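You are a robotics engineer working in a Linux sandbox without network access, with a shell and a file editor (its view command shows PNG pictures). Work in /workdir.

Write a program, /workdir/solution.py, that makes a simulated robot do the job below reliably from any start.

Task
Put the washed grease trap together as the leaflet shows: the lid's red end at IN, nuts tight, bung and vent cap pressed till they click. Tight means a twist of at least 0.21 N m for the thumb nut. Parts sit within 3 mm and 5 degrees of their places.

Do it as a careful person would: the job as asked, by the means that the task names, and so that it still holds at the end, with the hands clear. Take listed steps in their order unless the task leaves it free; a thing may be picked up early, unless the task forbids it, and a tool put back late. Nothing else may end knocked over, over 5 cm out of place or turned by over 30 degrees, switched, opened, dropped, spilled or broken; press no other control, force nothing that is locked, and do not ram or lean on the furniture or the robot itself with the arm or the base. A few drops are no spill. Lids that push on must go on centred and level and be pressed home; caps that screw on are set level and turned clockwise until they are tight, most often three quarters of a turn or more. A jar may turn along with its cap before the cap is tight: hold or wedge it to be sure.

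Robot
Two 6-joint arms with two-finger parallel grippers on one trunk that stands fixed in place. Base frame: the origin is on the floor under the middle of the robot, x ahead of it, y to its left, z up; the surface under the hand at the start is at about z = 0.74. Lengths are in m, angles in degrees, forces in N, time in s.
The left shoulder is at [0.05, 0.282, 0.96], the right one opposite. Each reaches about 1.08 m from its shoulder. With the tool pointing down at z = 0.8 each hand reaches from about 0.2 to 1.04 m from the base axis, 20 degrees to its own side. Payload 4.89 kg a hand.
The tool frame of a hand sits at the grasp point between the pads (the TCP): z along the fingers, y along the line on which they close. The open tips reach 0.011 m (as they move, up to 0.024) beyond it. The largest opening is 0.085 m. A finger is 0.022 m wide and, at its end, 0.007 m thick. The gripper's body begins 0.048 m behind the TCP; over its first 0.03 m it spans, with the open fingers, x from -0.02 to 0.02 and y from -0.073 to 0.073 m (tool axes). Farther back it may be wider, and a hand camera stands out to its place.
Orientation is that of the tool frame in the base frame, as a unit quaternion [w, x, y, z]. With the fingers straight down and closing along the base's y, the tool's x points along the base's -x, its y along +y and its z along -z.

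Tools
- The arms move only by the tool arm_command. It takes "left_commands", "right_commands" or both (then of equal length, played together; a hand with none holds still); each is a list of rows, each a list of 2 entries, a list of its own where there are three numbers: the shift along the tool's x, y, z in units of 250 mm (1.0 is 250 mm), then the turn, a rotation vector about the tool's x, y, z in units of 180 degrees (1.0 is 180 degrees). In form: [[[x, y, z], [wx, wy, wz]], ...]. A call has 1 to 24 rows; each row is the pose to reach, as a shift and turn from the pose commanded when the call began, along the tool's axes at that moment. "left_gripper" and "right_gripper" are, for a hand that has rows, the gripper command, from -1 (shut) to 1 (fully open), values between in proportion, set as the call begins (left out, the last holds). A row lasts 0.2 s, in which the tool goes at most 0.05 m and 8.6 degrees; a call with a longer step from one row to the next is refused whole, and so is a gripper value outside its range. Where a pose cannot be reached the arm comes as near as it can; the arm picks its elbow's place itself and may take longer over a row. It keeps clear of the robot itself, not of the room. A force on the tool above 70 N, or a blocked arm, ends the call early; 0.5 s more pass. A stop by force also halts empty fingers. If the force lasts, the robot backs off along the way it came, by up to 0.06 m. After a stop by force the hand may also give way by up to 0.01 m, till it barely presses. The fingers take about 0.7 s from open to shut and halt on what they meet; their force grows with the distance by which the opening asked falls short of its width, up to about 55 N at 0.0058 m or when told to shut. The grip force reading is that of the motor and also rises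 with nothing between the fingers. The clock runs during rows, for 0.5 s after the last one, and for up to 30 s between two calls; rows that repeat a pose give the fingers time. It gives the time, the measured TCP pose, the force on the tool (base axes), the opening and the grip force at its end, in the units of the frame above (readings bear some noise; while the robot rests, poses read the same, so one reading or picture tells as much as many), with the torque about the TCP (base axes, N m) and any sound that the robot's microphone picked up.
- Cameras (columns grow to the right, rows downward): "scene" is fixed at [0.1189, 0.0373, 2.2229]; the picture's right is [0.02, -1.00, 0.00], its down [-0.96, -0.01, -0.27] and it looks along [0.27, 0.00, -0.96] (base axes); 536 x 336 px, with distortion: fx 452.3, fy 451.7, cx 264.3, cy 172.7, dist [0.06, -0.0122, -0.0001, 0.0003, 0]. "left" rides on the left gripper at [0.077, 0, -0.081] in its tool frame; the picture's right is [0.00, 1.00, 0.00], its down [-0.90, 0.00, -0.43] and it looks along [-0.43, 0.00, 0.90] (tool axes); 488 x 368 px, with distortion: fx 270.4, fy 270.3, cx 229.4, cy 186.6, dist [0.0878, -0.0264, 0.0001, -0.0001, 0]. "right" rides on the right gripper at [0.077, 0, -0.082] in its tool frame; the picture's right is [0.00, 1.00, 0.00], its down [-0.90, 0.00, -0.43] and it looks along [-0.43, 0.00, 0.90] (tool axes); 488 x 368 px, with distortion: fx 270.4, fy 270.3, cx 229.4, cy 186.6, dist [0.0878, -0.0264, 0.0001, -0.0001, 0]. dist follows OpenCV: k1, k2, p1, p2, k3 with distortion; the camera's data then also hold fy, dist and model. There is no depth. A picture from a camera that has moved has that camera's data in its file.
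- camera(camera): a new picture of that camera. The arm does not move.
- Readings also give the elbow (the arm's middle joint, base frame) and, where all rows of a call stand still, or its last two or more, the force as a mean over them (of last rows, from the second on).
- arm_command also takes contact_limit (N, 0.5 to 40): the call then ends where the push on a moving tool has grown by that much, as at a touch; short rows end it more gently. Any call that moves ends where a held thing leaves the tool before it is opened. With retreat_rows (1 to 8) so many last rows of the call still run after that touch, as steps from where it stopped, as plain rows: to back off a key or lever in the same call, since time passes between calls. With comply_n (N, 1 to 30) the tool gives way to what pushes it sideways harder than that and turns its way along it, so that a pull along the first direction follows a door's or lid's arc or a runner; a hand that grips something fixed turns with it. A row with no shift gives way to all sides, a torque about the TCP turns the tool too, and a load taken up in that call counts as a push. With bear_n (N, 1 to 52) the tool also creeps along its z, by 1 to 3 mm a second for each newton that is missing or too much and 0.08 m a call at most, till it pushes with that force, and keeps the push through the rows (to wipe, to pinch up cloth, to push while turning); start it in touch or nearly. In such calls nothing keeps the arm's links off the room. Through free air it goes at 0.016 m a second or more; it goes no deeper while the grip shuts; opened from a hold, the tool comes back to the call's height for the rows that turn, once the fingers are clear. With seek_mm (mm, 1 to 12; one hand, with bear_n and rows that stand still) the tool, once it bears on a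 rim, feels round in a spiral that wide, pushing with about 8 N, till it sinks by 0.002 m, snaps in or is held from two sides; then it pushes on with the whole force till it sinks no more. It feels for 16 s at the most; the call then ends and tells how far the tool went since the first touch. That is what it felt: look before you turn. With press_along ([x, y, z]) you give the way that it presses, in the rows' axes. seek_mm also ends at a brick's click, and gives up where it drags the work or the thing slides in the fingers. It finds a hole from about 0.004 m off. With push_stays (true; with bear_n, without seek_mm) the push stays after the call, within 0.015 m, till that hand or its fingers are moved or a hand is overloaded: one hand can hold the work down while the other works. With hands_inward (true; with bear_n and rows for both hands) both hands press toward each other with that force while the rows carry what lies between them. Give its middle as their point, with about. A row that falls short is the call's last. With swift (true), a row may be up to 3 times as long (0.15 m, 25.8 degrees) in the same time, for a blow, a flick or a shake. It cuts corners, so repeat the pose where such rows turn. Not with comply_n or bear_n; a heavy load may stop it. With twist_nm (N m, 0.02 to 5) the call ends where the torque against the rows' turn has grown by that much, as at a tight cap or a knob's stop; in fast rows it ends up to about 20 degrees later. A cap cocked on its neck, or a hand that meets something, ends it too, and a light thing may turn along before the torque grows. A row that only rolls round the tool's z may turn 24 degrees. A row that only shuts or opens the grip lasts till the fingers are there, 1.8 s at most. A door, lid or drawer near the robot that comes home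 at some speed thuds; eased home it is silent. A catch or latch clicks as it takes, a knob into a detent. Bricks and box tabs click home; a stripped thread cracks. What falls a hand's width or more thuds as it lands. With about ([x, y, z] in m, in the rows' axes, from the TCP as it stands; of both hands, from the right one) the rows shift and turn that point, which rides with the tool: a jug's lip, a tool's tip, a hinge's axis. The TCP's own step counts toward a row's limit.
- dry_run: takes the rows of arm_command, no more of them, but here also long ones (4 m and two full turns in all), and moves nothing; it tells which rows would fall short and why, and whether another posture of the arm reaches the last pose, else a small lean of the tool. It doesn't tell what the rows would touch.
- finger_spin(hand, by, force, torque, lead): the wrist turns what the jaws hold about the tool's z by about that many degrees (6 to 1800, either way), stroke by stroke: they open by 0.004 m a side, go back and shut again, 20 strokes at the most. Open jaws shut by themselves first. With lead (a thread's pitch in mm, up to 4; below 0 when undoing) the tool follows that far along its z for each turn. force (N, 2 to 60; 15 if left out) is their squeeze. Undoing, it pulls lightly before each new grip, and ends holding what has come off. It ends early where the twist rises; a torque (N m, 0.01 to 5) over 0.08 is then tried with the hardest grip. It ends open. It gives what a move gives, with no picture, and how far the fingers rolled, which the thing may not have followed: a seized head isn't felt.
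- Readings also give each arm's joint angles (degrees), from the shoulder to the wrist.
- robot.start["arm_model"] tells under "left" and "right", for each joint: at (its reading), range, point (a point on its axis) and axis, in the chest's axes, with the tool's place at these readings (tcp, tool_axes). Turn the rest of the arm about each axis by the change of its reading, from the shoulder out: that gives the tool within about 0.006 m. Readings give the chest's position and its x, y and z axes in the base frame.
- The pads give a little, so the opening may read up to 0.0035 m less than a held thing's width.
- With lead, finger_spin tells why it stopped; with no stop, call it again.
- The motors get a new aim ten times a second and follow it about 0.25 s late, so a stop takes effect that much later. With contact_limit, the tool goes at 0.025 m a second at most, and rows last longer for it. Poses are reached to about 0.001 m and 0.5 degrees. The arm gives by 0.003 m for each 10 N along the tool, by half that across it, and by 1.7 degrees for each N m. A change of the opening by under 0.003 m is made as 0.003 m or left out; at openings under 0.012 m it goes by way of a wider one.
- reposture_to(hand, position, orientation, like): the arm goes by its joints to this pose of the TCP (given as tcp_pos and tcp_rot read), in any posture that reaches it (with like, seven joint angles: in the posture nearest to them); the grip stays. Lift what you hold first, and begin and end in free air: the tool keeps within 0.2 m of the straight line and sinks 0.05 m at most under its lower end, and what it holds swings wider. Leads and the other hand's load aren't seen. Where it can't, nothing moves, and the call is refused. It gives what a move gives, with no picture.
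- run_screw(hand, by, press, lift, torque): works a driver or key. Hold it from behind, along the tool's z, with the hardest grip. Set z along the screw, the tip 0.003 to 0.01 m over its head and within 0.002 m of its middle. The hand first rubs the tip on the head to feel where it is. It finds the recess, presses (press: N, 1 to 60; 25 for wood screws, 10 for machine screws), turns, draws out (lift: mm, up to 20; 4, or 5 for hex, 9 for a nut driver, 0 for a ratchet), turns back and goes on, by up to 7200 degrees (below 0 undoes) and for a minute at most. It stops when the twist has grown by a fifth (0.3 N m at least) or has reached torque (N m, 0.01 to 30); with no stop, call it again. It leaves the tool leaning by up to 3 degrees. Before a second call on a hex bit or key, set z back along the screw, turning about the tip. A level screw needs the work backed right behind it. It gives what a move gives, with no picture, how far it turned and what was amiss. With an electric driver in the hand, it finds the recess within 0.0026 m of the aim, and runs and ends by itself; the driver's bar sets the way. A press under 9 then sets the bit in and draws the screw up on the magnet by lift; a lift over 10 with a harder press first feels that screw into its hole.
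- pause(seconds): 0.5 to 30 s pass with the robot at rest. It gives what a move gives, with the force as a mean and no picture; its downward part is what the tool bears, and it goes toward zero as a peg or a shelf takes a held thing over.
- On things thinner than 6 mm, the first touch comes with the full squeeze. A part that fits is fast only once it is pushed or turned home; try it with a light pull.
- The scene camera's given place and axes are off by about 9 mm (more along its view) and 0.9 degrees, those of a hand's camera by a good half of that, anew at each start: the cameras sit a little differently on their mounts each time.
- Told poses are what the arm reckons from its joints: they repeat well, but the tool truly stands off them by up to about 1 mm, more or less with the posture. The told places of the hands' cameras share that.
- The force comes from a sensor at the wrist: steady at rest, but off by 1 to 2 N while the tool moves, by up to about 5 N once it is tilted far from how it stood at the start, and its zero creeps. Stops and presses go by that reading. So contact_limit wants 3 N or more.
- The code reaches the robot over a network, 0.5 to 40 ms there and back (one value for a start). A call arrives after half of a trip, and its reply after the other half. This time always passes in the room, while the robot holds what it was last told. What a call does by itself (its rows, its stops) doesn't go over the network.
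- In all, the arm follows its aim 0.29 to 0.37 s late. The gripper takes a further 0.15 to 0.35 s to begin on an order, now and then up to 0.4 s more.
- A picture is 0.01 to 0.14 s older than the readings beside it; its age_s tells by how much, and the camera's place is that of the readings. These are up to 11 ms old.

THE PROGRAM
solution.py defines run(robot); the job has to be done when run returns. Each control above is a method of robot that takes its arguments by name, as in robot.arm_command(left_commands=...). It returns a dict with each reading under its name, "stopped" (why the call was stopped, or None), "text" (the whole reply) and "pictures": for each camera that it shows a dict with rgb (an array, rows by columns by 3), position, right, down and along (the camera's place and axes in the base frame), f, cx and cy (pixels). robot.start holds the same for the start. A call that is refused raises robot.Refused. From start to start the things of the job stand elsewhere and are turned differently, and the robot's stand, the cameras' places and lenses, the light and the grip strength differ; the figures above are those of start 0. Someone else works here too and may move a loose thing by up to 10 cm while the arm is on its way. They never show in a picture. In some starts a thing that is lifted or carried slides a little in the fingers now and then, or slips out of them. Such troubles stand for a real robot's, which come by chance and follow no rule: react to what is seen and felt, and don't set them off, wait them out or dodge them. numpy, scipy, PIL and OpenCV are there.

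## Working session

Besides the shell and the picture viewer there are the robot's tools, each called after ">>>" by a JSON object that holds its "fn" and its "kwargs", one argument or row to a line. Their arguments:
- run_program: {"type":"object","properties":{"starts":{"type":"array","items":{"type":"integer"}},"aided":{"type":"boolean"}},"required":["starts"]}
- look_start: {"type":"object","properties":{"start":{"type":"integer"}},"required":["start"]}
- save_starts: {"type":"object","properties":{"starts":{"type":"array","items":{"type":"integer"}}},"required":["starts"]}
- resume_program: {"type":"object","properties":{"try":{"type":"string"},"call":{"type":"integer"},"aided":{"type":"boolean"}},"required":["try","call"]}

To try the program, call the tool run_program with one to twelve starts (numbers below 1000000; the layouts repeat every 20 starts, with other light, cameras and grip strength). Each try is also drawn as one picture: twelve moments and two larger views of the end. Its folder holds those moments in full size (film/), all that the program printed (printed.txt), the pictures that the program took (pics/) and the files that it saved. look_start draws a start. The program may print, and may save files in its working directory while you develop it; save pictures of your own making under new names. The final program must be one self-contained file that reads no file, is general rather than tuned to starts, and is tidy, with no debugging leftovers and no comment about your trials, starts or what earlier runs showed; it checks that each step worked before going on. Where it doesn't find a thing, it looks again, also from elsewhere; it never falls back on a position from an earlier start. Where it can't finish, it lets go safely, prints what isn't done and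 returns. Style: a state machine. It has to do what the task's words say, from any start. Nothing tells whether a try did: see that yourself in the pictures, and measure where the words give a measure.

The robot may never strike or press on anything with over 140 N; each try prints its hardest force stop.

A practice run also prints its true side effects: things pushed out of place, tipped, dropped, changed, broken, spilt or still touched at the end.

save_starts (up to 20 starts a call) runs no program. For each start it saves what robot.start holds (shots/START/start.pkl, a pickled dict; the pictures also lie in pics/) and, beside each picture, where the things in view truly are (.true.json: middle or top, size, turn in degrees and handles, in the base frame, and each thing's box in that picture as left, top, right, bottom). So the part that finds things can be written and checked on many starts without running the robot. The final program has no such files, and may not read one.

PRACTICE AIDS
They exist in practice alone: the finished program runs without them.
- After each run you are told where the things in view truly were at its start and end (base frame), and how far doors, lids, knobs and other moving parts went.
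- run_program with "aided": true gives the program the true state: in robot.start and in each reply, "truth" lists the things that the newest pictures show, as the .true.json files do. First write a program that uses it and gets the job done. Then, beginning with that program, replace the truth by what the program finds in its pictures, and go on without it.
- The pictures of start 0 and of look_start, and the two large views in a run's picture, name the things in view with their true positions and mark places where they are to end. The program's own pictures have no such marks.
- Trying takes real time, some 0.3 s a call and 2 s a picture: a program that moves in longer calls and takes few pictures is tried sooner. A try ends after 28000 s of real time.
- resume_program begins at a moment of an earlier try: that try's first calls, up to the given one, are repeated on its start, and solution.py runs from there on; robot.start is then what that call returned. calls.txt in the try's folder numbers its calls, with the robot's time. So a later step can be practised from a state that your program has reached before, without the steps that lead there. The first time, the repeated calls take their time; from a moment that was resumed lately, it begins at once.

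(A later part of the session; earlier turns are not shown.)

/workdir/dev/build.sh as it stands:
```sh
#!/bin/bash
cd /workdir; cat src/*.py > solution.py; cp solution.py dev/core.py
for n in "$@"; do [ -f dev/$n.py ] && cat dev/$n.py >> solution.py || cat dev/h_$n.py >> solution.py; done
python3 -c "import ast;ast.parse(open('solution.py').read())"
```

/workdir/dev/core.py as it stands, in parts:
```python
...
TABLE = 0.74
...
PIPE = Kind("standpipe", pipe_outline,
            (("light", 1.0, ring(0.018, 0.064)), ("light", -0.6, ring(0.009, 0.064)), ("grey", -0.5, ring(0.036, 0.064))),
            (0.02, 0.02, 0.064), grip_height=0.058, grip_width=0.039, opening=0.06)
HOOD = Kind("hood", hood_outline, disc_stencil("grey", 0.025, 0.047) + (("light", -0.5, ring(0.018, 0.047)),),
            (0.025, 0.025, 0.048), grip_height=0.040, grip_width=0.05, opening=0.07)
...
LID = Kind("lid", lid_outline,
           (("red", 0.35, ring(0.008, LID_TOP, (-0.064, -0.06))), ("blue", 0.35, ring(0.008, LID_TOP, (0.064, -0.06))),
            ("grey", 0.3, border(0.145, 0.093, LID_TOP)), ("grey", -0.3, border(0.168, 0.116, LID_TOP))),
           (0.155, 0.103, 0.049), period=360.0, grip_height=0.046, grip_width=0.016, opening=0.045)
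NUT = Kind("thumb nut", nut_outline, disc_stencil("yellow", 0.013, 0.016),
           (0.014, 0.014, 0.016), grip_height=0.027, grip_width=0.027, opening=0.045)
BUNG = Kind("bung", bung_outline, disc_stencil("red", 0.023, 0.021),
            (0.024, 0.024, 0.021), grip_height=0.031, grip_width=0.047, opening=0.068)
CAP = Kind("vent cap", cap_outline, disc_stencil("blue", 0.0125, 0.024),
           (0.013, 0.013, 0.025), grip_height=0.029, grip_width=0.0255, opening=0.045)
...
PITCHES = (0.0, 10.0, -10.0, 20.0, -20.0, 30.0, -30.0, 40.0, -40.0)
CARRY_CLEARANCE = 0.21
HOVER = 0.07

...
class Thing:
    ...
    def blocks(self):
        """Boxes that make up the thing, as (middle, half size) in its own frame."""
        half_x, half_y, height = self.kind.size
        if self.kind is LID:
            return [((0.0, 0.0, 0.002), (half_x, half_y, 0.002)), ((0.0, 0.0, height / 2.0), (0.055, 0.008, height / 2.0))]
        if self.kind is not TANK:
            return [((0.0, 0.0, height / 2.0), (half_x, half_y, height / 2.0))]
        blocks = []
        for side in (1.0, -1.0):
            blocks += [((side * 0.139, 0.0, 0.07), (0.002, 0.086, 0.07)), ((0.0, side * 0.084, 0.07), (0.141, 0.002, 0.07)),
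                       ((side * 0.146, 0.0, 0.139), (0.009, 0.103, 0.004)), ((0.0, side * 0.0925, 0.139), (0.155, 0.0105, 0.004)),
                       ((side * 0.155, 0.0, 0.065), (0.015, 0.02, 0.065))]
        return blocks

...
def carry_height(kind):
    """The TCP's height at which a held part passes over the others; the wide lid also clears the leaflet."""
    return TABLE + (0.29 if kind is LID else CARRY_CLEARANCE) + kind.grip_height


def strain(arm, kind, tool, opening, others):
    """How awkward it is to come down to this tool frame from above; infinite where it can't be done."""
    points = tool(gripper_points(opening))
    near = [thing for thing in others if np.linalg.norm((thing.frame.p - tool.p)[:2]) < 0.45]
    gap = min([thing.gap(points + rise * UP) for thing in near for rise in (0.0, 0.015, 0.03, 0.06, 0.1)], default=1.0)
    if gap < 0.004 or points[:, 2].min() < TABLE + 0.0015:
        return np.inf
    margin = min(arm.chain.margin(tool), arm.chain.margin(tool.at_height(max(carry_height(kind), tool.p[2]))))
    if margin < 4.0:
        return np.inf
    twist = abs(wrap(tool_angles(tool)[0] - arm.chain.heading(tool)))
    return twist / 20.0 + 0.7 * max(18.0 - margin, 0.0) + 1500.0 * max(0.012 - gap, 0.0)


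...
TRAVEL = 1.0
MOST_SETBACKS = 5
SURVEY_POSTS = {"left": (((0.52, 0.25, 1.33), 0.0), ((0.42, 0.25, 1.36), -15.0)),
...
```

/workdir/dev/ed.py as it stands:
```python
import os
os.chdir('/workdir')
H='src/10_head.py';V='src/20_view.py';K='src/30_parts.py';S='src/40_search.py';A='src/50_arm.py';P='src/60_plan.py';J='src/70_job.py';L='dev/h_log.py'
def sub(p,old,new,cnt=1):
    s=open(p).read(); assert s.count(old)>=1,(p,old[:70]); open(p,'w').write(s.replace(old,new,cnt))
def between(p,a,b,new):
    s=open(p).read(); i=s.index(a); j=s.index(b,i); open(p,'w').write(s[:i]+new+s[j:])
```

View /workdir/dev/a.png

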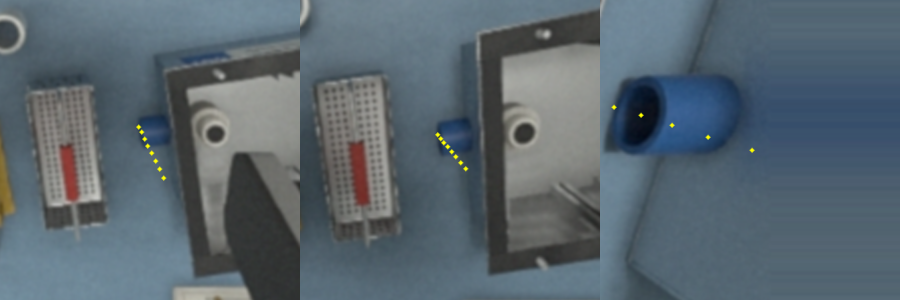

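```bash
cd /workdir/dev && python3 - <<'EOF'
from ed import *
sub(P,'        blocks = []\n','        blocks = [((-0.155, 0.0, 0.065), (0.015, 0.02, 0.065)), ((0.155, 0.0, 0.02), (0.015, 0.02, 0.02))]\n')
sub(P,''',
                       ((side * 0.155, 0.0, 0.065), (0.015, 0.02, 0.065))]''',']')
sub(P,'CARRY_CLEARANCE = 0.21\n','')
between(P,'''    """The TCP's height at which a held part passes''','def strain','''    """The TCP's height at which a held part passes over the studs or the lid; the wide lid clears the leaflet."""
    return TABLE + kind.grip_height + {LID: 0.29, NUT: 0.22, BUNG: 0.22, CAP: 0.22, PIPE: 0.21, HOOD: 0.21}.get(kind, 0.18)


''')
EOF
./build.sh log; export OMP_NUM_THREADS=1; python3 t9.py 0 1 2 3 4 5 6 7 8 9 > /tmp/a & python3 t9.py 10 11 12 13 14 15 16 17 18 19 > /tmp/b; wait; cat /tmp/a /tmp/b
```

```text
0 pipe:l(7) hood:l(6) weir:r(7) ffle:r(8) ffle:r(5) sket:r(12) lid:l(10)  nut:l(3)  nut:l(4)  nut:l10(22)  nut:l10(26) bung:l(14)  cap:l(11) 30s
1 pipe:l(6) hood:l(6) weir:l(9) ffle:l(10) ffle:r(5) sket:l(11) lid:l(7)  nut:l(6)  nut:l(9)  nut:l(15)  nut:l10(21) bung:l(14)  cap:l(11) 21s
2 pipe:l(6) hood:l(6) weir:r(7) ffle:r(8) ffle:r(5) sket:r(12) lid:l(8)  nut:l(3)  nut:l(4)  nut:l(7)  nut:r(5) bung:r(12)  cap:l(11) 14s
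3 pipe:l(6) hood:l(7) weir:l(6) ffle:l(8) ffle:r(6) sket:l(12) lid:l(7)  nut:l(7)  nut:l(8)  nut:l10(15)  nut:l10(29) bung:l(14)  cap:l(12) 25s
4 pipe:l(6) hood:l(6) weir:l(6) ffle:l(8) ffle:l(4) sket:l(13) lid:l(8)  nut:r(5)  nut:r(7)  nut:l(12)  nut:l(15) bung:l(13)  cap:l(12) 20s
5 pipe:l(6) hood:l(6) weir:l(7) ffle:r(9) ffle:r(6) sket:r(21) lid:l(6)  nut:r(5)  nut:r(13)  nut:r10(21)  nut:r20(25) bung:r(12)  cap:r(10) 21s
6 pipe:l(7) hood:l(6) weir:l(10) ffle:r(9) ffle:r(6) sket:r(13) lid:l(8)  nut:l(4)  nut:l(4)  nut:l(5)  nut:l10(27) bung:l(14)  cap:l(11) 22s
7 pipe:l(13) hood:l(4) weir:r(8) ffle:r(9) ffle:r(5) sket:r(14) lid:l(13)  nut:l(4)  nut:l(4)  nut:l(6)  nut:l(6) bung:l(12)  cap:l(11) 15s
8 pipe:l(7) hood:l(6) weir:l(6) ffle:l(8) ffle:l(5) sket:l(13) lid:l(8)  nut:r(5)  nut:r(10)  nut:r20(26)*[l-0]  nut:r20(25) bung:l(13)  cap:r(11) 34s
9 pipe:l(4) hood:l(4) weir:r20(34)[l-0] ffle:r10(22)[r10] ffle:r30(32)[l-0] sket:l10(34) lid:l(9)  nut:l(4)  nut:l(5)  nut:l10(14)[l10]  nut:l(7) bung:l(12)  cap:l(14) 20s
10 pipe:r(6) hood:r(6) weir:r(8) ffle:r(8) ffle:r10(13)[r10] sket:l(14) lid:l(7)  nut:l(4)  nut:l(4)  nut:l(4)  nut:l20(24) bung:FAIL neither hand can take it   cap:l(12) 22s
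11 pipe:l(7) hood:l(9) weir:l(8) ffle:r(8) ffle:r(4) sket:r(12) lid:l(8)  nut:l(4)  nut:l(4)  nut:l(4)  nut:l(4) bung:r(25)  cap:r(10) 17s
12 pipe:l(7) hood:l(7) weir:l(6) ffle:l(8) ffle:l(5) sket:l(11) lid:l(8)  nut:l(4)  nut:l(4)  nut:l(6)  nut:l10(15) bung:l(13)  cap:l(11) 19s
13 pipe:l(13) hood:l(6) weir:l(6) ffle:l(8) ffle:l(4) sket:l(19) lid:l(7)  nut:l(4)  nut:l(5)  nut:l(4)  nut:l20(28) bung:l(16)  cap:l(11) 24s
14 pipe:l(6) hood:l(6) weir:l(9) ffle:l(11) ffle:r(6) sket:l(11) lid:l(7)  nut:l(6)  nut:l(17)  nut:l10(20)  nut:r20(27) bung:FAIL neither hand can take it   cap:r(10) 27s
15 pipe:l(5) hood:l(5) weir:l(10) ffle:l(16) ffle:l10(21) sket:l(14) lid:l(7)  nut:l(4)  nut:l(5)  nut:l(4)  nut:l(5) bung:l(14)  cap:l(10) 16s
16 pipe:l(6) hood:l(6) weir:r(7) ffle:r(8) ffle:r(5) sket:r(13) lid:l(6)  nut:l(4)  nut:r(6)  nut:r10(16)*[r10]  nut:r20(24) bung:r(12)  cap:r(10) 19s
17 pipe:l(8) hood:l(7) weir:l10(21) ffle:r10(21)[l-0] ffle:r30(37)[l-0] sket:l(12) lid:l(8)  nut:l(4)  nut:l(4)  nut:l10(14)  nut:l20(24) bung:l(15)  cap:l(12) 18s
18 pipe:r10(14) hood:r(7) weir:l(11) ffle:r(9) ffle:l10(13) sket:l(11) lid:l(9)  nut:l(3)  nut:l(3)  nut:l(4)  nut:l10(14) bung:l(14)  cap:l(12) 17s
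19 pipe:l(7) hood:l(6) weir:l(10) ffle:l(12) ffle:r(6) sket:r(13) lid:l(7)  nut:l(7)  nut:r(5)  nut:r20(28)  nut:r20(26) bung:r(12)  cap:r(10) 23s
```

```bash
cd /workdir/dev && python3 - <<'EOF'
from ed import *
sub(P,"[((0.0, 0.0, 0.002), (half_x, half_y, 0.002)), ","[((0.0, 0.0, 0.0), (half_x, half_y, 0.001)), ")
sub(J,'MOST_SETBACKS = 5','MOST_SETBACKS = 4')
EOF
./build.sh log; export OMP_NUM_THREADS=1; python3 t9.py 10 & python3 t9.py 14; wait
```

```text
10 pipe:r(6) hood:r(6) weir:r(8) ffle:r(8) ffle:r10(13)[r10] sket:l(14) lid:l(7)  nut:l(2)  nut:l(2)  nut:l(2)  nut:l20(22) bung:l10(20)  cap:l(7) 18s
14 pipe:l(6) hood:l(6) weir:l(9) ffle:l(11) ffle:r(6) sket:l(11) lid:l(7)  nut:l(5)  nut:l(15)  nut:l10(18)  nut:r20(24) bung:r10(19)  cap:r(6) 23s
```

>>> {"fn": "run_program", "kwargs": {
  "starts": [305,307,308,309,310,313,314,315,316,317,318,319],
  "aided": true
}}

```text
start 305: the program ran to its end; ended at 186 s after 119 calls; force stops 0; side effects: none; picture: runs/012_start305/film.png
truly, at the start (base frame, m): grease trap tank middle [0.523, 0.134, 0.819], turned -90.0 degrees; baffle plate middle [0.566, -0.252, 0.811], turned -122.0 degrees; weir plate middle [0.588, -0.216, 0.811], turned -122.0 degrees; baffle plate middle [0.544, -0.285, 0.811], turned -122.0 degrees; scrap basket middle [0.446, -0.09, 0.787], turned -92.0 degrees; standpipe middle [0.395, -0.241, 0.772], turned -1.0 degrees; pipe hood middle [0.322, -0.282, 0.764], turned -85.0 degrees; grease trap lid middle [0.534, 0.467, 0.764], turned 3.0 degrees; thumb nut middle [0.305, 0.298, 0.748], turned 167.0 degrees; thumb nut middle [0.354, 0.233, 0.748], turned 120.0 degrees; thumb nut middle [0.37, 0.176, 0.748], turned -120.0 degrees; thumb nut middle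 [0.377, 0.087, 0.748], turned 120.0 degrees; inspection bung middle [0.341, 0.008, 0.75], turned 93.0 degrees; vent cap middle [0.296, -0.119, 0.752], turned -12.0 degrees; grease trap leaflet middle [0.78, 0.121, 0.873], turned -89.0 degrees; filter cup middle [0.535, -0.42, 0.755], turned -90.0 degrees
truly, at the end (base frame, m): grease trap tank middle [0.523, 0.134, 0.819], turned -90.0 degrees; baffle plate middle [0.566, -0.252, 0.811], turned -122.0 degrees; weir plate middle [0.588, -0.216, 0.811], turned -122.0 degrees; baffle plate middle [0.544, -0.285, 0.811], turned -122.0 degrees; scrap basket middle [0.446, -0.09, 0.787], turned -92.0 degrees; standpipe middle [0.523, 0.039, 0.806], turned 89.0 degrees; pipe hood middle [0.322, -0.282, 0.764], turned -85.0 degrees; grease trap lid middle [0.534, 0.467, 0.764], turned 3.0 degrees; thumb nut middle [0.305, 0.298, 0.748], turned 167.0 degrees; thumb nut middle [0.354, 0.233, 0.748], turned 120.0 degrees; thumb nut middle [0.37, 0.176, 0.748], turned -120.0 degrees; thumb nut middle [0.377, 0.087, 0.748], turned 120.0 degrees; inspection bung middle [0.341, 0.008, 0.75], turned 93.0 degrees; vent cap middle [0.296, -0.119, 0.752], turned -12.0 degrees; spacer sleeve middle [0.345, -0.45, 0.753], turned -90.0 degrees
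[96] standpipe on the outlet stub: it slipped out of the fingers
[126] standpipe on the outlet stub: the standpipe is not in sight
[154] standpipe on the outlet stub: the standpipe is not in sight
[183] standpipe on the outlet stub: the standpipe is not in sight
[186] not done: standpipe on the outlet stub
[186] not done: hood on the standpipe
[186] not done: weir in the middle slot
[186] not done: baffle in the slot towards OUT
[186] not done: baffle in the slot towards IN
[186] not done: basket on its ledges
[186] not done: lid with its red end at IN
[186] not done: thumb nut 1 tight
[186] not done: thumb nut 2 tight
[186] not done: thumb nut 3 tight
[186] not done: thumb nut 4 tight
[186] not done: bung clicked in
[186] not done: vent cap clicked on

start 307: the program ran to its end; ended at 304 s after 220 calls; force stops 0; side effects: none; picture: runs/012_start307/film.png
truly, at the start (base frame, m): grease trap tank middle [0.596, 0.164, 0.819], turned 5.0 degrees; baffle plate middle [0.589, -0.213, 0.811], turned -80.0 degrees; weir plate middle [0.582, -0.172, 0.811], turned -80.0 degrees; baffle plate middle [0.596, -0.252, 0.811], turned -80.0 degrees; scrap basket middle [0.664, -0.049, 0.787], turned -100.0 degrees; standpipe middle [0.45, -0.009, 0.772], turned -47.0 degrees; pipe hood middle [0.376, -0.202, 0.764], turned -171.0 degrees; grease trap lid middle [0.517, 0.509, 0.764], turned -172.0 degrees; thumb nut middle [0.464, 0.334, 0.748], turned 109.0 degrees; thumb nut middle [0.374, 0.276, 0.748], turned -27.0 degrees; thumb nut middle [0.342, 0.211, 0.748], turned -78.0 degrees; thumb nut middle [0.323, 0.15, 0.748], turned 141.0 degrees; inspection bung middle [0.349, 0.057, 0.75], turned 94.0 degrees; vent cap middle [0.329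, -0.094, 0.752], turned -41.0 degrees; baffle holder middle [0.589, -0.211, 0.758], turned -80.0 degrees; bearing ring middle [0.475, -0.33, 0.744], turned -90.0 degrees
truly, at the end (base frame, m): grease trap tank middle [0.599, 0.164, 0.819], turned 4.0 degrees; baffle plate middle [0.589, -0.213, 0.811], turned -80.0 degrees; weir plate middle [0.582, -0.172, 0.811], turned -80.0 degrees; baffle plate middle [0.596, -0.252, 0.811], turned -80.0 degrees; scrap basket middle [0.664, -0.049, 0.787], turned -100.0 degrees; standpipe middle [0.693, 0.173, 0.81], turned -72.0 degrees; pipe hood middle [0.376, -0.202, 0.764], turned -171.0 degrees; grease trap lid middle [0.517, 0.509, 0.764], turned -172.0 degrees; thumb nut middle [0.464, 0.334, 0.748], turned 109.0 degrees; thumb nut middle [0.374, 0.276, 0.748], turned -27.0 degrees; thumb nut middle [0.342, 0.211, 0.748], turned -78.0 degrees; thumb nut middle [0.323, 0.15, 0.748], turned 141.0 degrees; inspection bung middle [0.349, 0.057, 0.75], turned 94.0 degrees; vent cap middle [0.329, -0.094, 0.752], turned -41.0 degrees
[201] standpipe on the outlet stub: it does not go in
[244] standpipe on the outlet stub: it slipped out of the fingers
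[273] standpipe on the outlet stub: the standpipe is not in sight
[301] standpipe on the outlet stub: the standpipe is not in sight
[304] not done: standpipe on the outlet stub
[304] not done: hood on the standpipe
[304] not done: weir in the middle slot
[304] not done: baffle in the slot towards OUT
[304] not done: baffle in the slot towards IN
[304] not done: basket on its ledges
[304] not done: lid with its red end at IN
[304] not done: thumb nut 1 tight
[304] not done: thumb nut 2 tight
[304] not done: thumb nut 3 tight
[304] not done: thumb nut 4 tight
[304] not done: bung clicked in
[304] not done: vent cap clicked on

start 308: the program ran to its end; ended at 179 s after 111 calls; force stops 0; side effects: none; picture: runs/012_start308/film.png
truly, at the start (base frame, m): grease trap tank middle [0.473, 0.267, 0.819], turned -93.0 degrees; baffle plate middle [0.549, -0.168, 0.811], turned -111.0 degrees; weir plate middle [0.564, -0.129, 0.811], turned -111.0 degrees; baffle plate middle [0.535, -0.206, 0.811], turned -111.0 degrees; scrap basket middle [0.491, 0.005, 0.787], turned 104.0 degrees; standpipe middle [0.338, -0.206, 0.772], turned 87.0 degrees; pipe hood middle [0.286, -0.107, 0.764], turned -4.0 degrees; grease trap lid middle [0.393, 0.603, 0.764], turned 1.0 degrees; thumb nut middle [0.271, 0.388, 0.748], turned 153.0 degrees; thumb nut middle [0.321, 0.218, 0.748], turned 27.0 degrees; thumb nut middle [0.254, 0.267, 0.748], turned 180.0 degrees; thumb nut middle [0.319, 0.159, 0.748], turned -178.0 degrees; inspection bung middle [0.286, 0.1, 0.75], turned 82.0 degrees; vent cap middle [0.239, 0.163, 0.752], turned -166.0 degrees; baffle holder middle [0.55, -0.167, 0.758], turned -111.0 degrees; filter cup middle [0.485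, -0.32, 0.755], turned -90.0 degrees
truly, at the end (base frame, m): grease trap tank middle [0.473, 0.267, 0.819], turned -93.0 degrees; baffle plate middle [0.549, -0.168, 0.811], turned -111.0 degrees; weir plate middle [0.564, -0.129, 0.811], turned -111.0 degrees; baffle plate middle [0.535, -0.206, 0.811], turned -111.0 degrees; scrap basket middle [0.491, 0.005, 0.787], turned 104.0 degrees; standpipe middle [0.469, 0.172, 0.806], turned 160.0 degrees; pipe hood middle [0.286, -0.107, 0.764], turned -4.0 degrees; grease trap lid middle [0.393, 0.603, 0.764], turned 1.0 degrees; thumb nut middle [0.271, 0.388, 0.748], turned 153.0 degrees; thumb nut middle [0.321, 0.218, 0.748], turned 27.0 degrees; thumb nut middle [0.254, 0.267, 0.748], turned 180.0 degrees; thumb nut middle [0.319, 0.159, 0.748], turned -178.0 degrees; inspection bung middle [0.286, 0.1, 0.75], turned 82.0 degrees; vent cap middle [0.239, 0.163, 0.752], turned -166.0 degrees
[94] standpipe on the outlet stub: the right arm fell short of its aim
[117] standpipe on the outlet stub: it slipped out of the fingers
[147] standpipe on the outlet stub: the standpipe is not in sight
[175] standpipe on the outlet stub: the standpipe is not in sight
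[179] not done: standpipe on the outlet stub
[179] not done: hood on the standpipe
[179] not done: weir in the middle slot
[179] not done: baffle in the slot towards OUT
[179] not done: baffle in the slot towards IN
[179] not done: basket on its ledges
[179] not done: lid with its red end at IN
[179] not done: thumb nut 1 tight
[179] not done: thumb nut 2 tight
[179] not done: thumb nut 3 tight
[179] not done: thumb nut 4 tight
[179] not done: bung clicked in
[179] not done: vent cap clicked on

start 309: the program ran to its end; ended at 200 s after 122 calls; force stops 0; side effects: none; picture: runs/012_start309/film.png
truly, at the start (base frame, m): grease trap tank middle [0.741, 0.149, 0.819], turned 179.0 degrees; baffle plate middle [0.829, -0.26, 0.811], turned -105.0 degrees; weir plate middle [0.84, -0.219, 0.811], turned -105.0 degrees; baffle plate middle [0.819, -0.298, 0.811], turned -105.0 degrees; scrap basket middle [0.794, -0.067, 0.787], turned 1.0 degrees; standpipe middle [0.478, -0.093, 0.772], turned 59.0 degrees; pipe hood middle [0.622, -0.111, 0.764], turned 166.0 degrees; grease trap lid middle [0.662, 0.449, 0.764], turned 73.0 degrees; thumb nut middle [0.467, 0.271, 0.748], turned -98.0 degrees; thumb nut middle [0.497, 0.216, 0.748], turned -28.0 degrees; thumb nut middle [0.521, 0.165, 0.748], turned 90.0 degrees; thumb nut middle [0.517, 0.096, 0.748], turned -67.0 degrees; inspection bung middle [0.51, 0.01, 0.75], turned 89.0 degrees; vent cap middle [0.705, -0.036, 0.752], turned 56.0 degrees; knurled nut middle [0.545, -0.38, 0.749], turned 90.0 degrees; bearing ring middle [0.625, -0.38, 0.744], turned -90.0 degrees
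truly, at the end (base frame, m): grease trap tank middle [0.741, 0.149, 0.819], turned 179.0 degrees; baffle plate middle [0.829, -0.26, 0.811], turned -105.0 degrees; weir plate middle [0.84, -0.219, 0.811], turned -105.0 degrees; baffle plate middle [0.819, -0.298, 0.811], turned -105.0 degrees; scrap basket middle [0.794, -0.067, 0.787], turned 1.0 degrees; standpipe middle [0.646, 0.151, 0.806], turned 29.0 degrees; pipe hood middle [0.622, -0.111, 0.764], turned 166.0 degrees; grease trap lid middle [0.662, 0.449, 0.764], turned 73.0 degrees; thumb nut middle [0.467, 0.271, 0.748], turned -98.0 degrees; thumb nut middle [0.497, 0.216, 0.748], turned -28.0 degrees; thumb nut middle [0.521, 0.165, 0.748], turned 90.0 degrees; thumb nut middle [0.517, 0.096, 0.748], turned -67.0 degrees; inspection bung middle [0.51, 0.01, 0.75], turned 89.0 degrees; vent cap middle [0.705, -0.036, 0.752], turned 56.0 degrees
[103] standpipe on the outlet stub: it slipped out of the fingers
[134] standpipe on the outlet stub: the standpipe is not in sight
[164] standpipe on the outlet stub: the standpipe is not in sight
[195] standpipe on the outlet stub: the standpipe is not in sight
[200] not done: standpipe on the outlet stub
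[200] not done: hood on the standpipe
[200] not done: weir in the middle slot
[200] not done: baffle in the slot towards OUT
[200] not done: baffle in the slot towards IN
[200] not done: basket on its ledges
[200] not done: lid with its red end at IN
[200] not done: thumb nut 1 tight
[200] not done: thumb nut 2 tight
[200] not done: thumb nut 3 tight
[200] not done: thumb nut 4 tight
[200] not done: bung clicked in
[200] not done: vent cap clicked on

start 310: the program ran to its end; ended at 65 s after 43 calls; force stops 0; side effects: none; picture: runs/012_start310/film.png
truly, at the start (base frame, m): grease trap tank middle [0.677, 0.131, 0.819], turned -88.0 degrees; baffle plate middle [0.79, -0.248, 0.811], turned -97.0 degrees; weir plate middle [0.794, -0.207, 0.811], turned -97.0 degrees; baffle plate middle [0.785, -0.288, 0.811], turned -97.0 degrees; scrap basket middle [0.611, -0.133, 0.787], turned -64.0 degrees; standpipe middle [0.54, -0.289, 0.772], turned 38.0 degrees; pipe hood middle [0.459, -0.111, 0.764], turned 108.0 degrees; grease trap lid middle [0.674, 0.451, 0.764], turned -5.0 degrees; thumb nut middle [0.429, 0.332, 0.748], turned -21.0 degrees; thumb nut middle [0.531, 0.256, 0.748], turned 34.0 degrees; thumb nut middle [0.471, 0.276, 0.748], turned 60.0 degrees; thumb nut middle [0.444, 0.2, 0.748], turned -59.0 degrees; inspection bung middle [0.514, 0.179, 0.75], turned -168.0 degrees; vent cap middle [0.47, -0.011, 0.752], turned -128.0 degrees; baffle holder middle [0.79, -0.246, 0.758], turned -97.0 degrees; bearing ring middle [0.575, -0.38, 0.744], turned -90.0 degrees
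truly, at the end (base frame, m): grease trap tank middle [0.677, 0.131, 0.819], turned -88.0 degrees; baffle plate middle [0.79, -0.248, 0.811], turned -97.0 degrees; weir plate middle [0.794, -0.207, 0.811], turned -97.0 degrees; baffle plate middle [0.785, -0.288, 0.811], turned -97.0 degrees; scrap basket middle [0.611, -0.133, 0.787], turned -64.0 degrees; standpipe middle [0.54, -0.289, 0.772], turned 38.0 degrees; pipe hood middle [0.459, -0.111, 0.764], turned 108.0 degrees; grease trap lid middle [0.674, 0.451, 0.764], turned -5.0 degrees; thumb nut middle [0.429, 0.332, 0.748], turned -21.0 degrees; thumb nut middle [0.531, 0.256, 0.748], turned 34.0 degrees; thumb nut middle [0.471, 0.276, 0.748], turned 60.0 degrees; thumb nut middle [0.444, 0.2, 0.748], turned -59.0 degrees; inspection bung middle [0.514, 0.179, 0.75], turned -168.0 degrees; vent cap middle [0.47, -0.011, 0.752], turned -128.0 degrees
[18] standpipe on the outlet stub: the pictures of the tank do not agree
[33] standpipe on the outlet stub: the pictures of the tank do not agree
[47] standpipe on the outlet stub: the pictures of the tank do not agree
[62] standpipe on the outlet stub: the pictures of the tank do not agree
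[65] not done: standpipe on the outlet stub
[65] not done: hood on the standpipe
[65] not done: weir in the middle slot
[65] not done: baffle in the slot towards OUT
[65] not done: baffle in the slot towards IN
[65] not done: basket on its ledges
[65] not done: lid with its red end at IN
[65] not done: thumb nut 1 tight
[65] not done: thumb nut 2 tight
[65] not done: thumb nut 3 tight
[65] not done: thumb nut 4 tight
[65] not done: bung clicked in
[65] not done: vent cap clicked on

start 313: the program ran to its end; ended at 1554 s after 567 calls; force stops 0; side effects: none; picture: runs/012_start313/film.png
truly, at the start (base frame, m): grease trap tank middle [0.611, 0.234, 0.819], turned -90.0 degrees; baffle plate middle [0.605, -0.153, 0.811], turned -121.0 degrees; weir plate middle [0.627, -0.117, 0.811], turned -121.0 degrees; baffle plate middle [0.584, -0.187, 0.811], turned -121.0 degrees; scrap basket middle [0.596, 0.011, 0.787], turned -90.0 degrees; standpipe middle [0.485, -0.066, 0.772], turned 173.0 degrees; pipe hood middle [0.405, -0.119, 0.764], turned 58.0 degrees; grease trap lid middle [0.549, 0.55, 0.764], turned 11.0 degrees; thumb nut middle [0.472, 0.378, 0.748], turned 78.0 degrees; thumb nut middle [0.417, 0.332, 0.748], turned 70.0 degrees; thumb nut middle [0.398, 0.278, 0.748], turned -40.0 degrees; thumb nut middle [0.404, 0.221, 0.748], turned 30.0 degrees; inspection bung middle [0.46, 0.054, 0.75], turned -80.0 degrees; vent cap middle [0.386, 0.131, 0.752], turned -50.0 degrees; baffle holder middle [0.606, -0.151, 0.758], turned -121.0 degrees; bearing ring middle [0.525, -0.28, 0.744], turned -90.0 degrees
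truly, at the end (base frame, m): grease trap tank middle [0.61, 0.234, 0.819], turned -90.0 degrees; grease trap lid middle [0.609, 0.235, 0.905], turned -90.0 degrees; thumb nut middle [0.516, 0.124, 0.893], turned 39.0 degrees; thumb nut middle [0.704, 0.124, 0.893], turned 10.0 degrees; thumb nut middle [0.704, 0.344, 0.893], turned -62.0 degrees; thumb nut middle [0.516, 0.344, 0.893], turned 73.0 degrees; inspection bung middle [0.609, 0.335, 0.889], turned -20.0 degrees; vent cap middle [0.609, 0.135, 0.898], turned -65.0 degrees
[1477] bung clicked in: the left arm fell short of its aim
[1554] the grease trap is put together

start 314: the program ran to its end; ended at 190 s after 121 calls; force stops 0; side effects: none; picture: runs/012_start314/film.png
truly, at the start (base frame, m): grease trap tank middle [0.496, 0.184, 0.819], turned -91.0 degrees; baffle plate middle [0.547, -0.231, 0.811], turned -67.0 degrees; weir plate middle [0.531, -0.192, 0.811], turned -67.0 degrees; baffle plate middle [0.563, -0.267, 0.811], turned -67.0 degrees; scrap basket middle [0.548, -0.072, 0.787], turned -107.0 degrees; standpipe middle [0.414, -0.063, 0.772], turned -61.0 degrees; pipe hood middle [0.355, -0.151, 0.764], turned -169.0 degrees; grease trap lid middle [0.5, 0.518, 0.764], turned 6.0 degrees; thumb nut middle [0.349, 0.356, 0.748], turned -78.0 degrees; thumb nut middle [0.354, 0.296, 0.748], turned 74.0 degrees; thumb nut middle [0.341, 0.207, 0.748], turned -163.0 degrees; thumb nut middle [0.28, 0.164, 0.748], turned 102.0 degrees; inspection bung middle [0.33, 0.079, 0.75], turned 99.0 degrees; vent cap middle [0.296, -0.062, 0.752], turned 133.0 degrees; baffle holder middle [0.547, -0.229, 0.758], turned -67.0 degrees; grease trap leaflet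 middle [0.765, 0.134, 0.873], turned -86.0 degrees
truly, at the end (base frame, m): grease trap tank middle [0.496, 0.184, 0.819], turned -91.0 degrees; baffle plate middle [0.547, -0.231, 0.811], turned -67.0 degrees; weir plate middle [0.531, -0.192, 0.811], turned -67.0 degrees; baffle plate middle [0.563, -0.267, 0.811], turned -67.0 degrees; scrap basket middle [0.548, -0.072, 0.787], turned -107.0 degrees; standpipe middle [0.494, 0.089, 0.806], turned -2.0 degrees; pipe hood middle [0.355, -0.151, 0.764], turned -169.0 degrees; grease trap lid middle [0.5, 0.518, 0.764], turned 6.0 degrees; thumb nut middle [0.349, 0.356, 0.748], turned -78.0 degrees; thumb nut middle [0.354, 0.296, 0.748], turned 74.0 degrees; thumb nut middle [0.341, 0.207, 0.748], turned -163.0 degrees; thumb nut middle [0.28, 0.164, 0.748], turned 102.0 degrees; inspection bung middle [0.33, 0.079, 0.75], turned 99.0 degrees; vent cap middle [0.296, -0.062, 0.752], turned 133.0 degrees
[97] standpipe on the outlet stub: it slipped out of the fingers
[127] standpipe on the outlet stub: the standpipe is not in sight
[157] standpipe on the outlet stub: the standpipe is not in sight
[187] standpipe on the outlet stub: the standpipe is not in sight
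[190] not done: standpipe on the outlet stub
[190] not done: hood on the standpipe
[190] not done: weir in the middle slot
[190] not done: baffle in the slot towards OUT
[190] not done: baffle in the slot towards IN
[190] not done: basket on its ledges
[190] not done: lid with its red end at IN
[190] not done: thumb nut 1 tight
[190] not done: thumb nut 2 tight
[190] not done: thumb nut 3 tight
[190] not done: thumb nut 4 tight
[190] not done: bung clicked in
[190] not done: vent cap clicked on

start 315: the program ran to its end; ended at 197 s after 121 calls; force stops 0; side effects: none; picture: runs/012_start315/film.png
truly, at the start (base frame, m): grease trap tank middle [0.632, 0.298, 0.819], turned 55.0 degrees; baffle plate middle [0.685, -0.148, 0.811], turned -82.0 degrees; weir plate middle [0.68, -0.107, 0.811], turned -82.0 degrees; baffle plate middle [0.691, -0.188, 0.811], turned -82.0 degrees; scrap basket middle [0.581, 0.011, 0.787], turned 110.0 degrees; standpipe middle [0.403, -0.065, 0.772], turned -134.0 degrees; pipe hood middle [0.526, -0.157, 0.764], turned -7.0 degrees; grease trap lid middle [0.573, 0.621, 0.764], turned -2.0 degrees; thumb nut middle [0.406, 0.418, 0.748], turned -119.0 degrees; thumb nut middle [0.406, 0.331, 0.748], turned -45.0 degrees; thumb nut middle [0.395, 0.266, 0.748], turned 3.0 degrees; thumb nut middle [0.386, 0.207, 0.748], turned 57.0 degrees; inspection bung middle [0.405, 0.137, 0.75], turned 87.0 degrees; vent cap middle [0.379, 0.078, 0.752], turned -30.0 degrees; baffle holder middle [0.685, -0.146, 0.758], turned -82.0 degrees; bearing ring middle [0.525, -0.28, 0.744], turned -90.0 degrees
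truly, at the end (base frame, m): grease trap tank middle [0.632, 0.298, 0.819], turned 55.0 degrees; baffle plate middle [0.685, -0.148, 0.811], turned -82.0 degrees; weir plate middle [0.68, -0.107, 0.811], turned -82.0 degrees; baffle plate middle [0.691, -0.188, 0.811], turned -82.0 degrees; scrap basket middle [0.581, 0.011, 0.787], turned 110.0 degrees; standpipe middle [0.686, 0.377, 0.806], turned -34.0 degrees; pipe hood middle [0.526, -0.157, 0.764], turned -7.0 degrees; grease trap lid middle [0.573, 0.621, 0.764], turned -2.0 degrees; thumb nut middle [0.406, 0.418, 0.748], turned -119.0 degrees; thumb nut middle [0.406, 0.331, 0.748], turned -45.0 degrees; thumb nut middle [0.395, 0.266, 0.748], turned 3.0 degrees; thumb nut middle [0.386, 0.207, 0.748], turned 57.0 degrees; inspection bung middle [0.405, 0.137, 0.75], turned 87.0 degrees; vent cap middle [0.379, 0.078, 0.752], turned -30.0 degrees
[104] standpipe on the outlet stub: it slipped out of the fingers
[131] standpipe on the outlet stub: the standpipe is not in sight
[162] standpipe on the outlet stub: the standpipe is not in sight
[192] standpipe on the outlet stub: the standpipe is not in sight
[196] not done: standpipe on the outlet stub
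[196] not done: hood on the standpipe
[196] not done: weir in the middle slot
[196] not done: baffle in the slot towards OUT
[196] not done: baffle in the slot towards IN
[196] not done: basket on its ledges
[196] not done: lid with its red end at IN
[196] not done: thumb nut 1 tight
[196] not done: thumb nut 2 tight
[196] not done: thumb nut 3 tight
[196] not done: thumb nut 4 tight
[196] not done: bung clicked in
[196] not done: vent cap clicked on

start 316: the program ran to its end; ended at 1610 s after 557 calls; force stops 0; side effects: none; picture: runs/012_start316/film.png
truly, at the start (base frame, m): grease trap tank middle [0.544, 0.131, 0.819], turned -87.0 degrees; baffle plate middle [0.64, -0.274, 0.811], turned -99.0 degrees; weir plate middle [0.646, -0.232, 0.811], turned -99.0 degrees; baffle plate middle [0.633, -0.313, 0.811], turned -99.0 degrees; scrap basket middle [0.659, -0.139, 0.787], turned 84.0 degrees; standpipe middle [0.38, -0.095, 0.772], turned 170.0 degrees; pipe hood middle [0.471, -0.173, 0.764], turned -15.0 degrees; grease trap lid middle [0.503, 0.459, 0.764], turned 8.0 degrees; thumb nut middle [0.374, 0.242, 0.748], turned 112.0 degrees; thumb nut middle [0.314, 0.258, 0.748], turned -148.0 degrees; thumb nut middle [0.349, 0.172, 0.748], turned 15.0 degrees; thumb nut middle [0.396, 0.099, 0.748], turned 34.0 degrees; inspection bung middle [0.353, -0.022, 0.75], turned 95.0 degrees; vent cap middle [0.316, -0.105, 0.752], turned -43.0 degrees; baffle holder middle [0.64, -0.272, 0.758], turned -99.0 degrees; filter cup middle [0.585, -0.42, 0.755], turned -90.0 degrees
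truly, at the end (base frame, m): grease trap tank middle [0.544, 0.132, 0.819], turned -88.0 degrees; grease trap lid middle [0.545, 0.131, 0.905], turned -88.0 degrees; thumb nut middle [0.633, 0.245, 0.893], turned 120.0 degrees; thumb nut middle [0.445, 0.238, 0.893], turned -161.0 degrees; thumb nut middle [0.642, 0.026, 0.893], turned -17.0 degrees; thumb nut middle [0.454, 0.018, 0.893], turned -31.0 degrees; inspection bung middle [0.541, 0.231, 0.889], turned 82.0 degrees; vent cap middle [0.549, 0.031, 0.898], turned -40.0 degrees
[1537] bung clicked in: the left arm fell short of its aim
[1610] the grease trap is put together

start 317: the program ran to its end; ended at 170 s after 98 calls; force stops 0; side effects: none; picture: runs/012_start317/film.png
truly, at the start (base frame, m): grease trap tank middle [0.659, 0.246, 0.819], turned -94.0 degrees; baffle plate middle [0.752, -0.15, 0.811], turned -69.0 degrees; weir plate middle [0.737, -0.11, 0.811], turned -69.0 degrees; baffle plate middle [0.766, -0.187, 0.811], turned -69.0 degrees; scrap basket middle [0.582, -0.017, 0.787], turned -91.0 degrees; standpipe middle [0.448, -0.043, 0.772], turned -119.0 degrees; pipe hood middle [0.483, -0.179, 0.764], turned 94.0 degrees; grease trap lid middle [0.64, 0.589, 0.764], turned -1.0 degrees; thumb nut middle [0.486, 0.38, 0.748], turned 53.0 degrees; thumb nut middle [0.501, 0.317, 0.748], turned 78.0 degrees; thumb nut middle [0.439, 0.26, 0.748], turned 61.0 degrees; thumb nut middle [0.509, 0.225, 0.748], turned 104.0 degrees; inspection bung middle [0.481, 0.149, 0.75], turned -63.0 degrees; vent cap middle [0.487, 0.056, 0.752], turned 146.0 degrees; knurled nut middle [0.495, -0.28, 0.749], turned 90.0 degrees; bearing ring middle [0.575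, -0.28, 0.744], turned -90.0 degrees
truly, at the end (base frame, m): grease trap tank middle [0.659, 0.246, 0.819], turned -94.0 degrees; baffle plate middle [0.752, -0.15, 0.811], turned -69.0 degrees; weir plate middle [0.737, -0.11, 0.811], turned -69.0 degrees; baffle plate middle [0.766, -0.187, 0.811], turned -69.0 degrees; scrap basket middle [0.582, -0.017, 0.787], turned -91.0 degrees; standpipe middle [0.652, 0.152, 0.806], turned -63.0 degrees; pipe hood middle [0.483, -0.179, 0.764], turned 94.0 degrees; grease trap lid middle [0.64, 0.589, 0.764], turned -1.0 degrees; thumb nut middle [0.486, 0.38, 0.748], turned 53.0 degrees; thumb nut middle [0.501, 0.317, 0.748], turned 78.0 degrees; thumb nut middle [0.439, 0.26, 0.748], turned 61.0 degrees; thumb nut middle [0.509, 0.225, 0.748], turned 104.0 degrees; inspection bung middle [0.481, 0.149, 0.75], turned -63.0 degrees; vent cap middle [0.487, 0.056, 0.752], turned 146.0 degrees
[96] standpipe on the outlet stub: the right arm fell short of its aim
[119] standpipe on the outlet stub: the right arm fell short of its aim
[141] standpipe on the outlet stub: the right arm fell short of its aim
[163] standpipe on the outlet stub: it slipped out of the fingers
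[170] not done: standpipe on the outlet stub
[170] not done: hood on the standpipe
[170] not done: weir in the middle slot
[170] not done: baffle in the slot towards OUT
[170] not done: baffle in the slot towards IN
[170] not done: basket on its ledges
[170] not done: lid with its red end at IN
[170] not done: thumb nut 1 tight
[170] not done: thumb nut 2 tight
[170] not done: thumb nut 3 tight
[170] not done: thumb nut 4 tight
[170] not done: bung clicked in
[170] not done: vent cap clicked on

start 318: the program ran to its end; ended at 170 s after 94 calls; force stops 0; side effects: none; picture: runs/012_start318/film.png
truly, at the start (base frame, m): grease trap tank middle [0.627, 0.216, 0.819], turned -88.0 degrees; baffle plate middle [0.69, -0.168, 0.811], turned -102.0 degrees; weir plate middle [0.699, -0.127, 0.811], turned -102.0 degrees; baffle plate middle [0.682, -0.207, 0.811], turned -102.0 degrees; scrap basket middle [0.674, -0.022, 0.787], turned -96.0 degrees; standpipe middle [0.535, -0.007, 0.772], turned 73.0 degrees; pipe hood middle [0.553, -0.113, 0.764], turned -84.0 degrees; grease trap lid middle [0.699, 0.527, 0.764], turned 176.0 degrees; thumb nut middle [0.491, 0.468, 0.748], turned -167.0 degrees; thumb nut middle [0.428, 0.386, 0.748], turned -60.0 degrees; thumb nut middle [0.467, 0.231, 0.748], turned -92.0 degrees; thumb nut middle [0.41, 0.31, 0.748], turned -180.0 degrees; inspection bung middle [0.451, 0.139, 0.75], turned 0.0 degrees; vent cap middle [0.474, -0.009, 0.752], turned 118.0 degrees; knurled nut middle [0.495, -0.28, 0.749], turned 90.0 degrees; bearing ring middle [0.575, -0.28, 0.744], turned -90.0 degrees
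truly, at the end (base frame, m): grease trap tank middle [0.627, 0.216, 0.819], turned -88.0 degrees; baffle plate middle [0.69, -0.168, 0.811], turned -102.0 degrees; weir plate middle [0.699, -0.127, 0.811], turned -102.0 degrees; baffle plate middle [0.682, -0.207, 0.811], turned -102.0 degrees; scrap basket middle [0.674, -0.022, 0.787], turned -96.0 degrees; standpipe middle [0.631, 0.121, 0.806], turned 136.0 degrees; pipe hood middle [0.553, -0.113, 0.764], turned -84.0 degrees; grease trap lid middle [0.699, 0.527, 0.764], turned 176.0 degrees; thumb nut middle [0.491, 0.468, 0.748], turned -167.0 degrees; thumb nut middle [0.428, 0.386, 0.748], turned -60.0 degrees; thumb nut middle [0.467, 0.231, 0.748], turned -92.0 degrees; thumb nut middle [0.41, 0.31, 0.748], turned -180.0 degrees; inspection bung middle [0.451, 0.139, 0.75], turned 0.0 degrees; vent cap middle [0.474, -0.009, 0.752], turned 118.0 degrees
[94] standpipe on the outlet stub: the right arm fell short of its aim
[116] standpipe on the outlet stub: the right arm fell short of its aim
[141] standpipe on the outlet stub: the right arm fell short of its aim
[163] standpipe on the outlet stub: it slipped out of the fingers
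[170] not done: standpipe on the outlet stub
[170] not done: hood on the standpipe
[170] not done: weir in the middle slot
[170] not done: baffle in the slot towards OUT
[170] not done: baffle in the slot towards IN
[170] not done: basket on its ledges
[170] not done: lid with its red end at IN
[170] not done: thumb nut 1 tight
[170] not done: thumb nut 2 tight
[170] not done: thumb nut 3 tight
[170] not done: thumb nut 4 tight
[170] not done: bung clicked in
[170] not done: vent cap clicked on

start 319: the program ran to its end; ended at 818 s after 366 calls; force stops 1, the hardest at 70 N; side effects: none; picture: runs/012_start319/film.png
truly, at the start (base frame, m): grease trap tank middle [0.435, 0.17, 0.819], turned -89.0 degrees; baffle plate middle [0.566, -0.21, 0.811], turned -62.0 degrees; weir plate middle [0.546, -0.173, 0.811], turned -62.0 degrees; baffle plate middle [0.585, -0.245, 0.811], turned -62.0 degrees; scrap basket middle [0.454, -0.064, 0.787], turned -92.0 degrees; standpipe middle [0.328, -0.154, 0.772], turned 15.0 degrees; pipe hood middle [0.317, -0.262, 0.764], turned -141.0 degrees; grease trap lid middle [0.445, 0.515, 0.764], turned -1.0 degrees; thumb nut middle [0.25, 0.365, 0.748], turned 67.0 degrees; thumb nut middle [0.291, 0.276, 0.748], turned 50.0 degrees; thumb nut middle [0.29, 0.215, 0.748], turned -141.0 degrees; thumb nut middle [0.249, 0.155, 0.748], turned 90.0 degrees; inspection bung middle [0.262, 0.006, 0.75], turned 82.0 degrees; vent cap middle [0.233, -0.101, 0.752], turned -163.0 degrees; grease trap leaflet middle [0.688, 0.123, 0.873], turned -84.0 degrees; baffle holder middle [0.565, -0.208, 0.758], turned -62.0 degrees
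truly, at the end (base frame, m): grease trap tank middle [0.435, 0.17, 0.819], turned -89.0 degrees; scrap basket middle [0.433, 0.27, 0.827], turned -89.0 degrees; grease trap lid middle [0.435, 0.169, 0.905], turned -89.0 degrees; thumb nut middle [0.25, 0.365, 0.748], turned 67.0 degrees; thumb nut middle [0.291, 0.276, 0.748], turned 50.0 degrees; thumb nut middle [0.29, 0.215, 0.748], turned -141.0 degrees; thumb nut middle [0.53, 0.061, 0.893], turned 44.0 degrees; inspection bung middle [0.262, 0.006, 0.75], turned 82.0 degrees; vent cap middle [0.233, -0.101, 0.752], turned -163.0 degrees; spacer sleeve middle [0.295, -0.4, 0.753], turned -90.0 degrees
[94] standpipe on the outlet stub: stopped in row 3 (right hand): the force on the tool passed its limit at 70 N (the readings are from after the stop); the commanded pose is now the measured one
[122] hood on the standpipe: the right arm fell short of its aim
[490] thumb nut 1 tight: the thumb nut is not where it was
[752] thumb nut 2 tight: the right arm fell short of its aim
[767] thumb nut 2 tight: the thumb nut is not in sight
[787] thumb nut 2 tight: the right arm fell short of its aim
[813] thumb nut 2 tight: the right arm fell short of its aim
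[818] not done: thumb nut 2 tight
[818] not done: thumb nut 3 tight
[818] not done: thumb nut 4 tight
[818] not done: bung clicked in
[818] not done: vent cap clicked on
```

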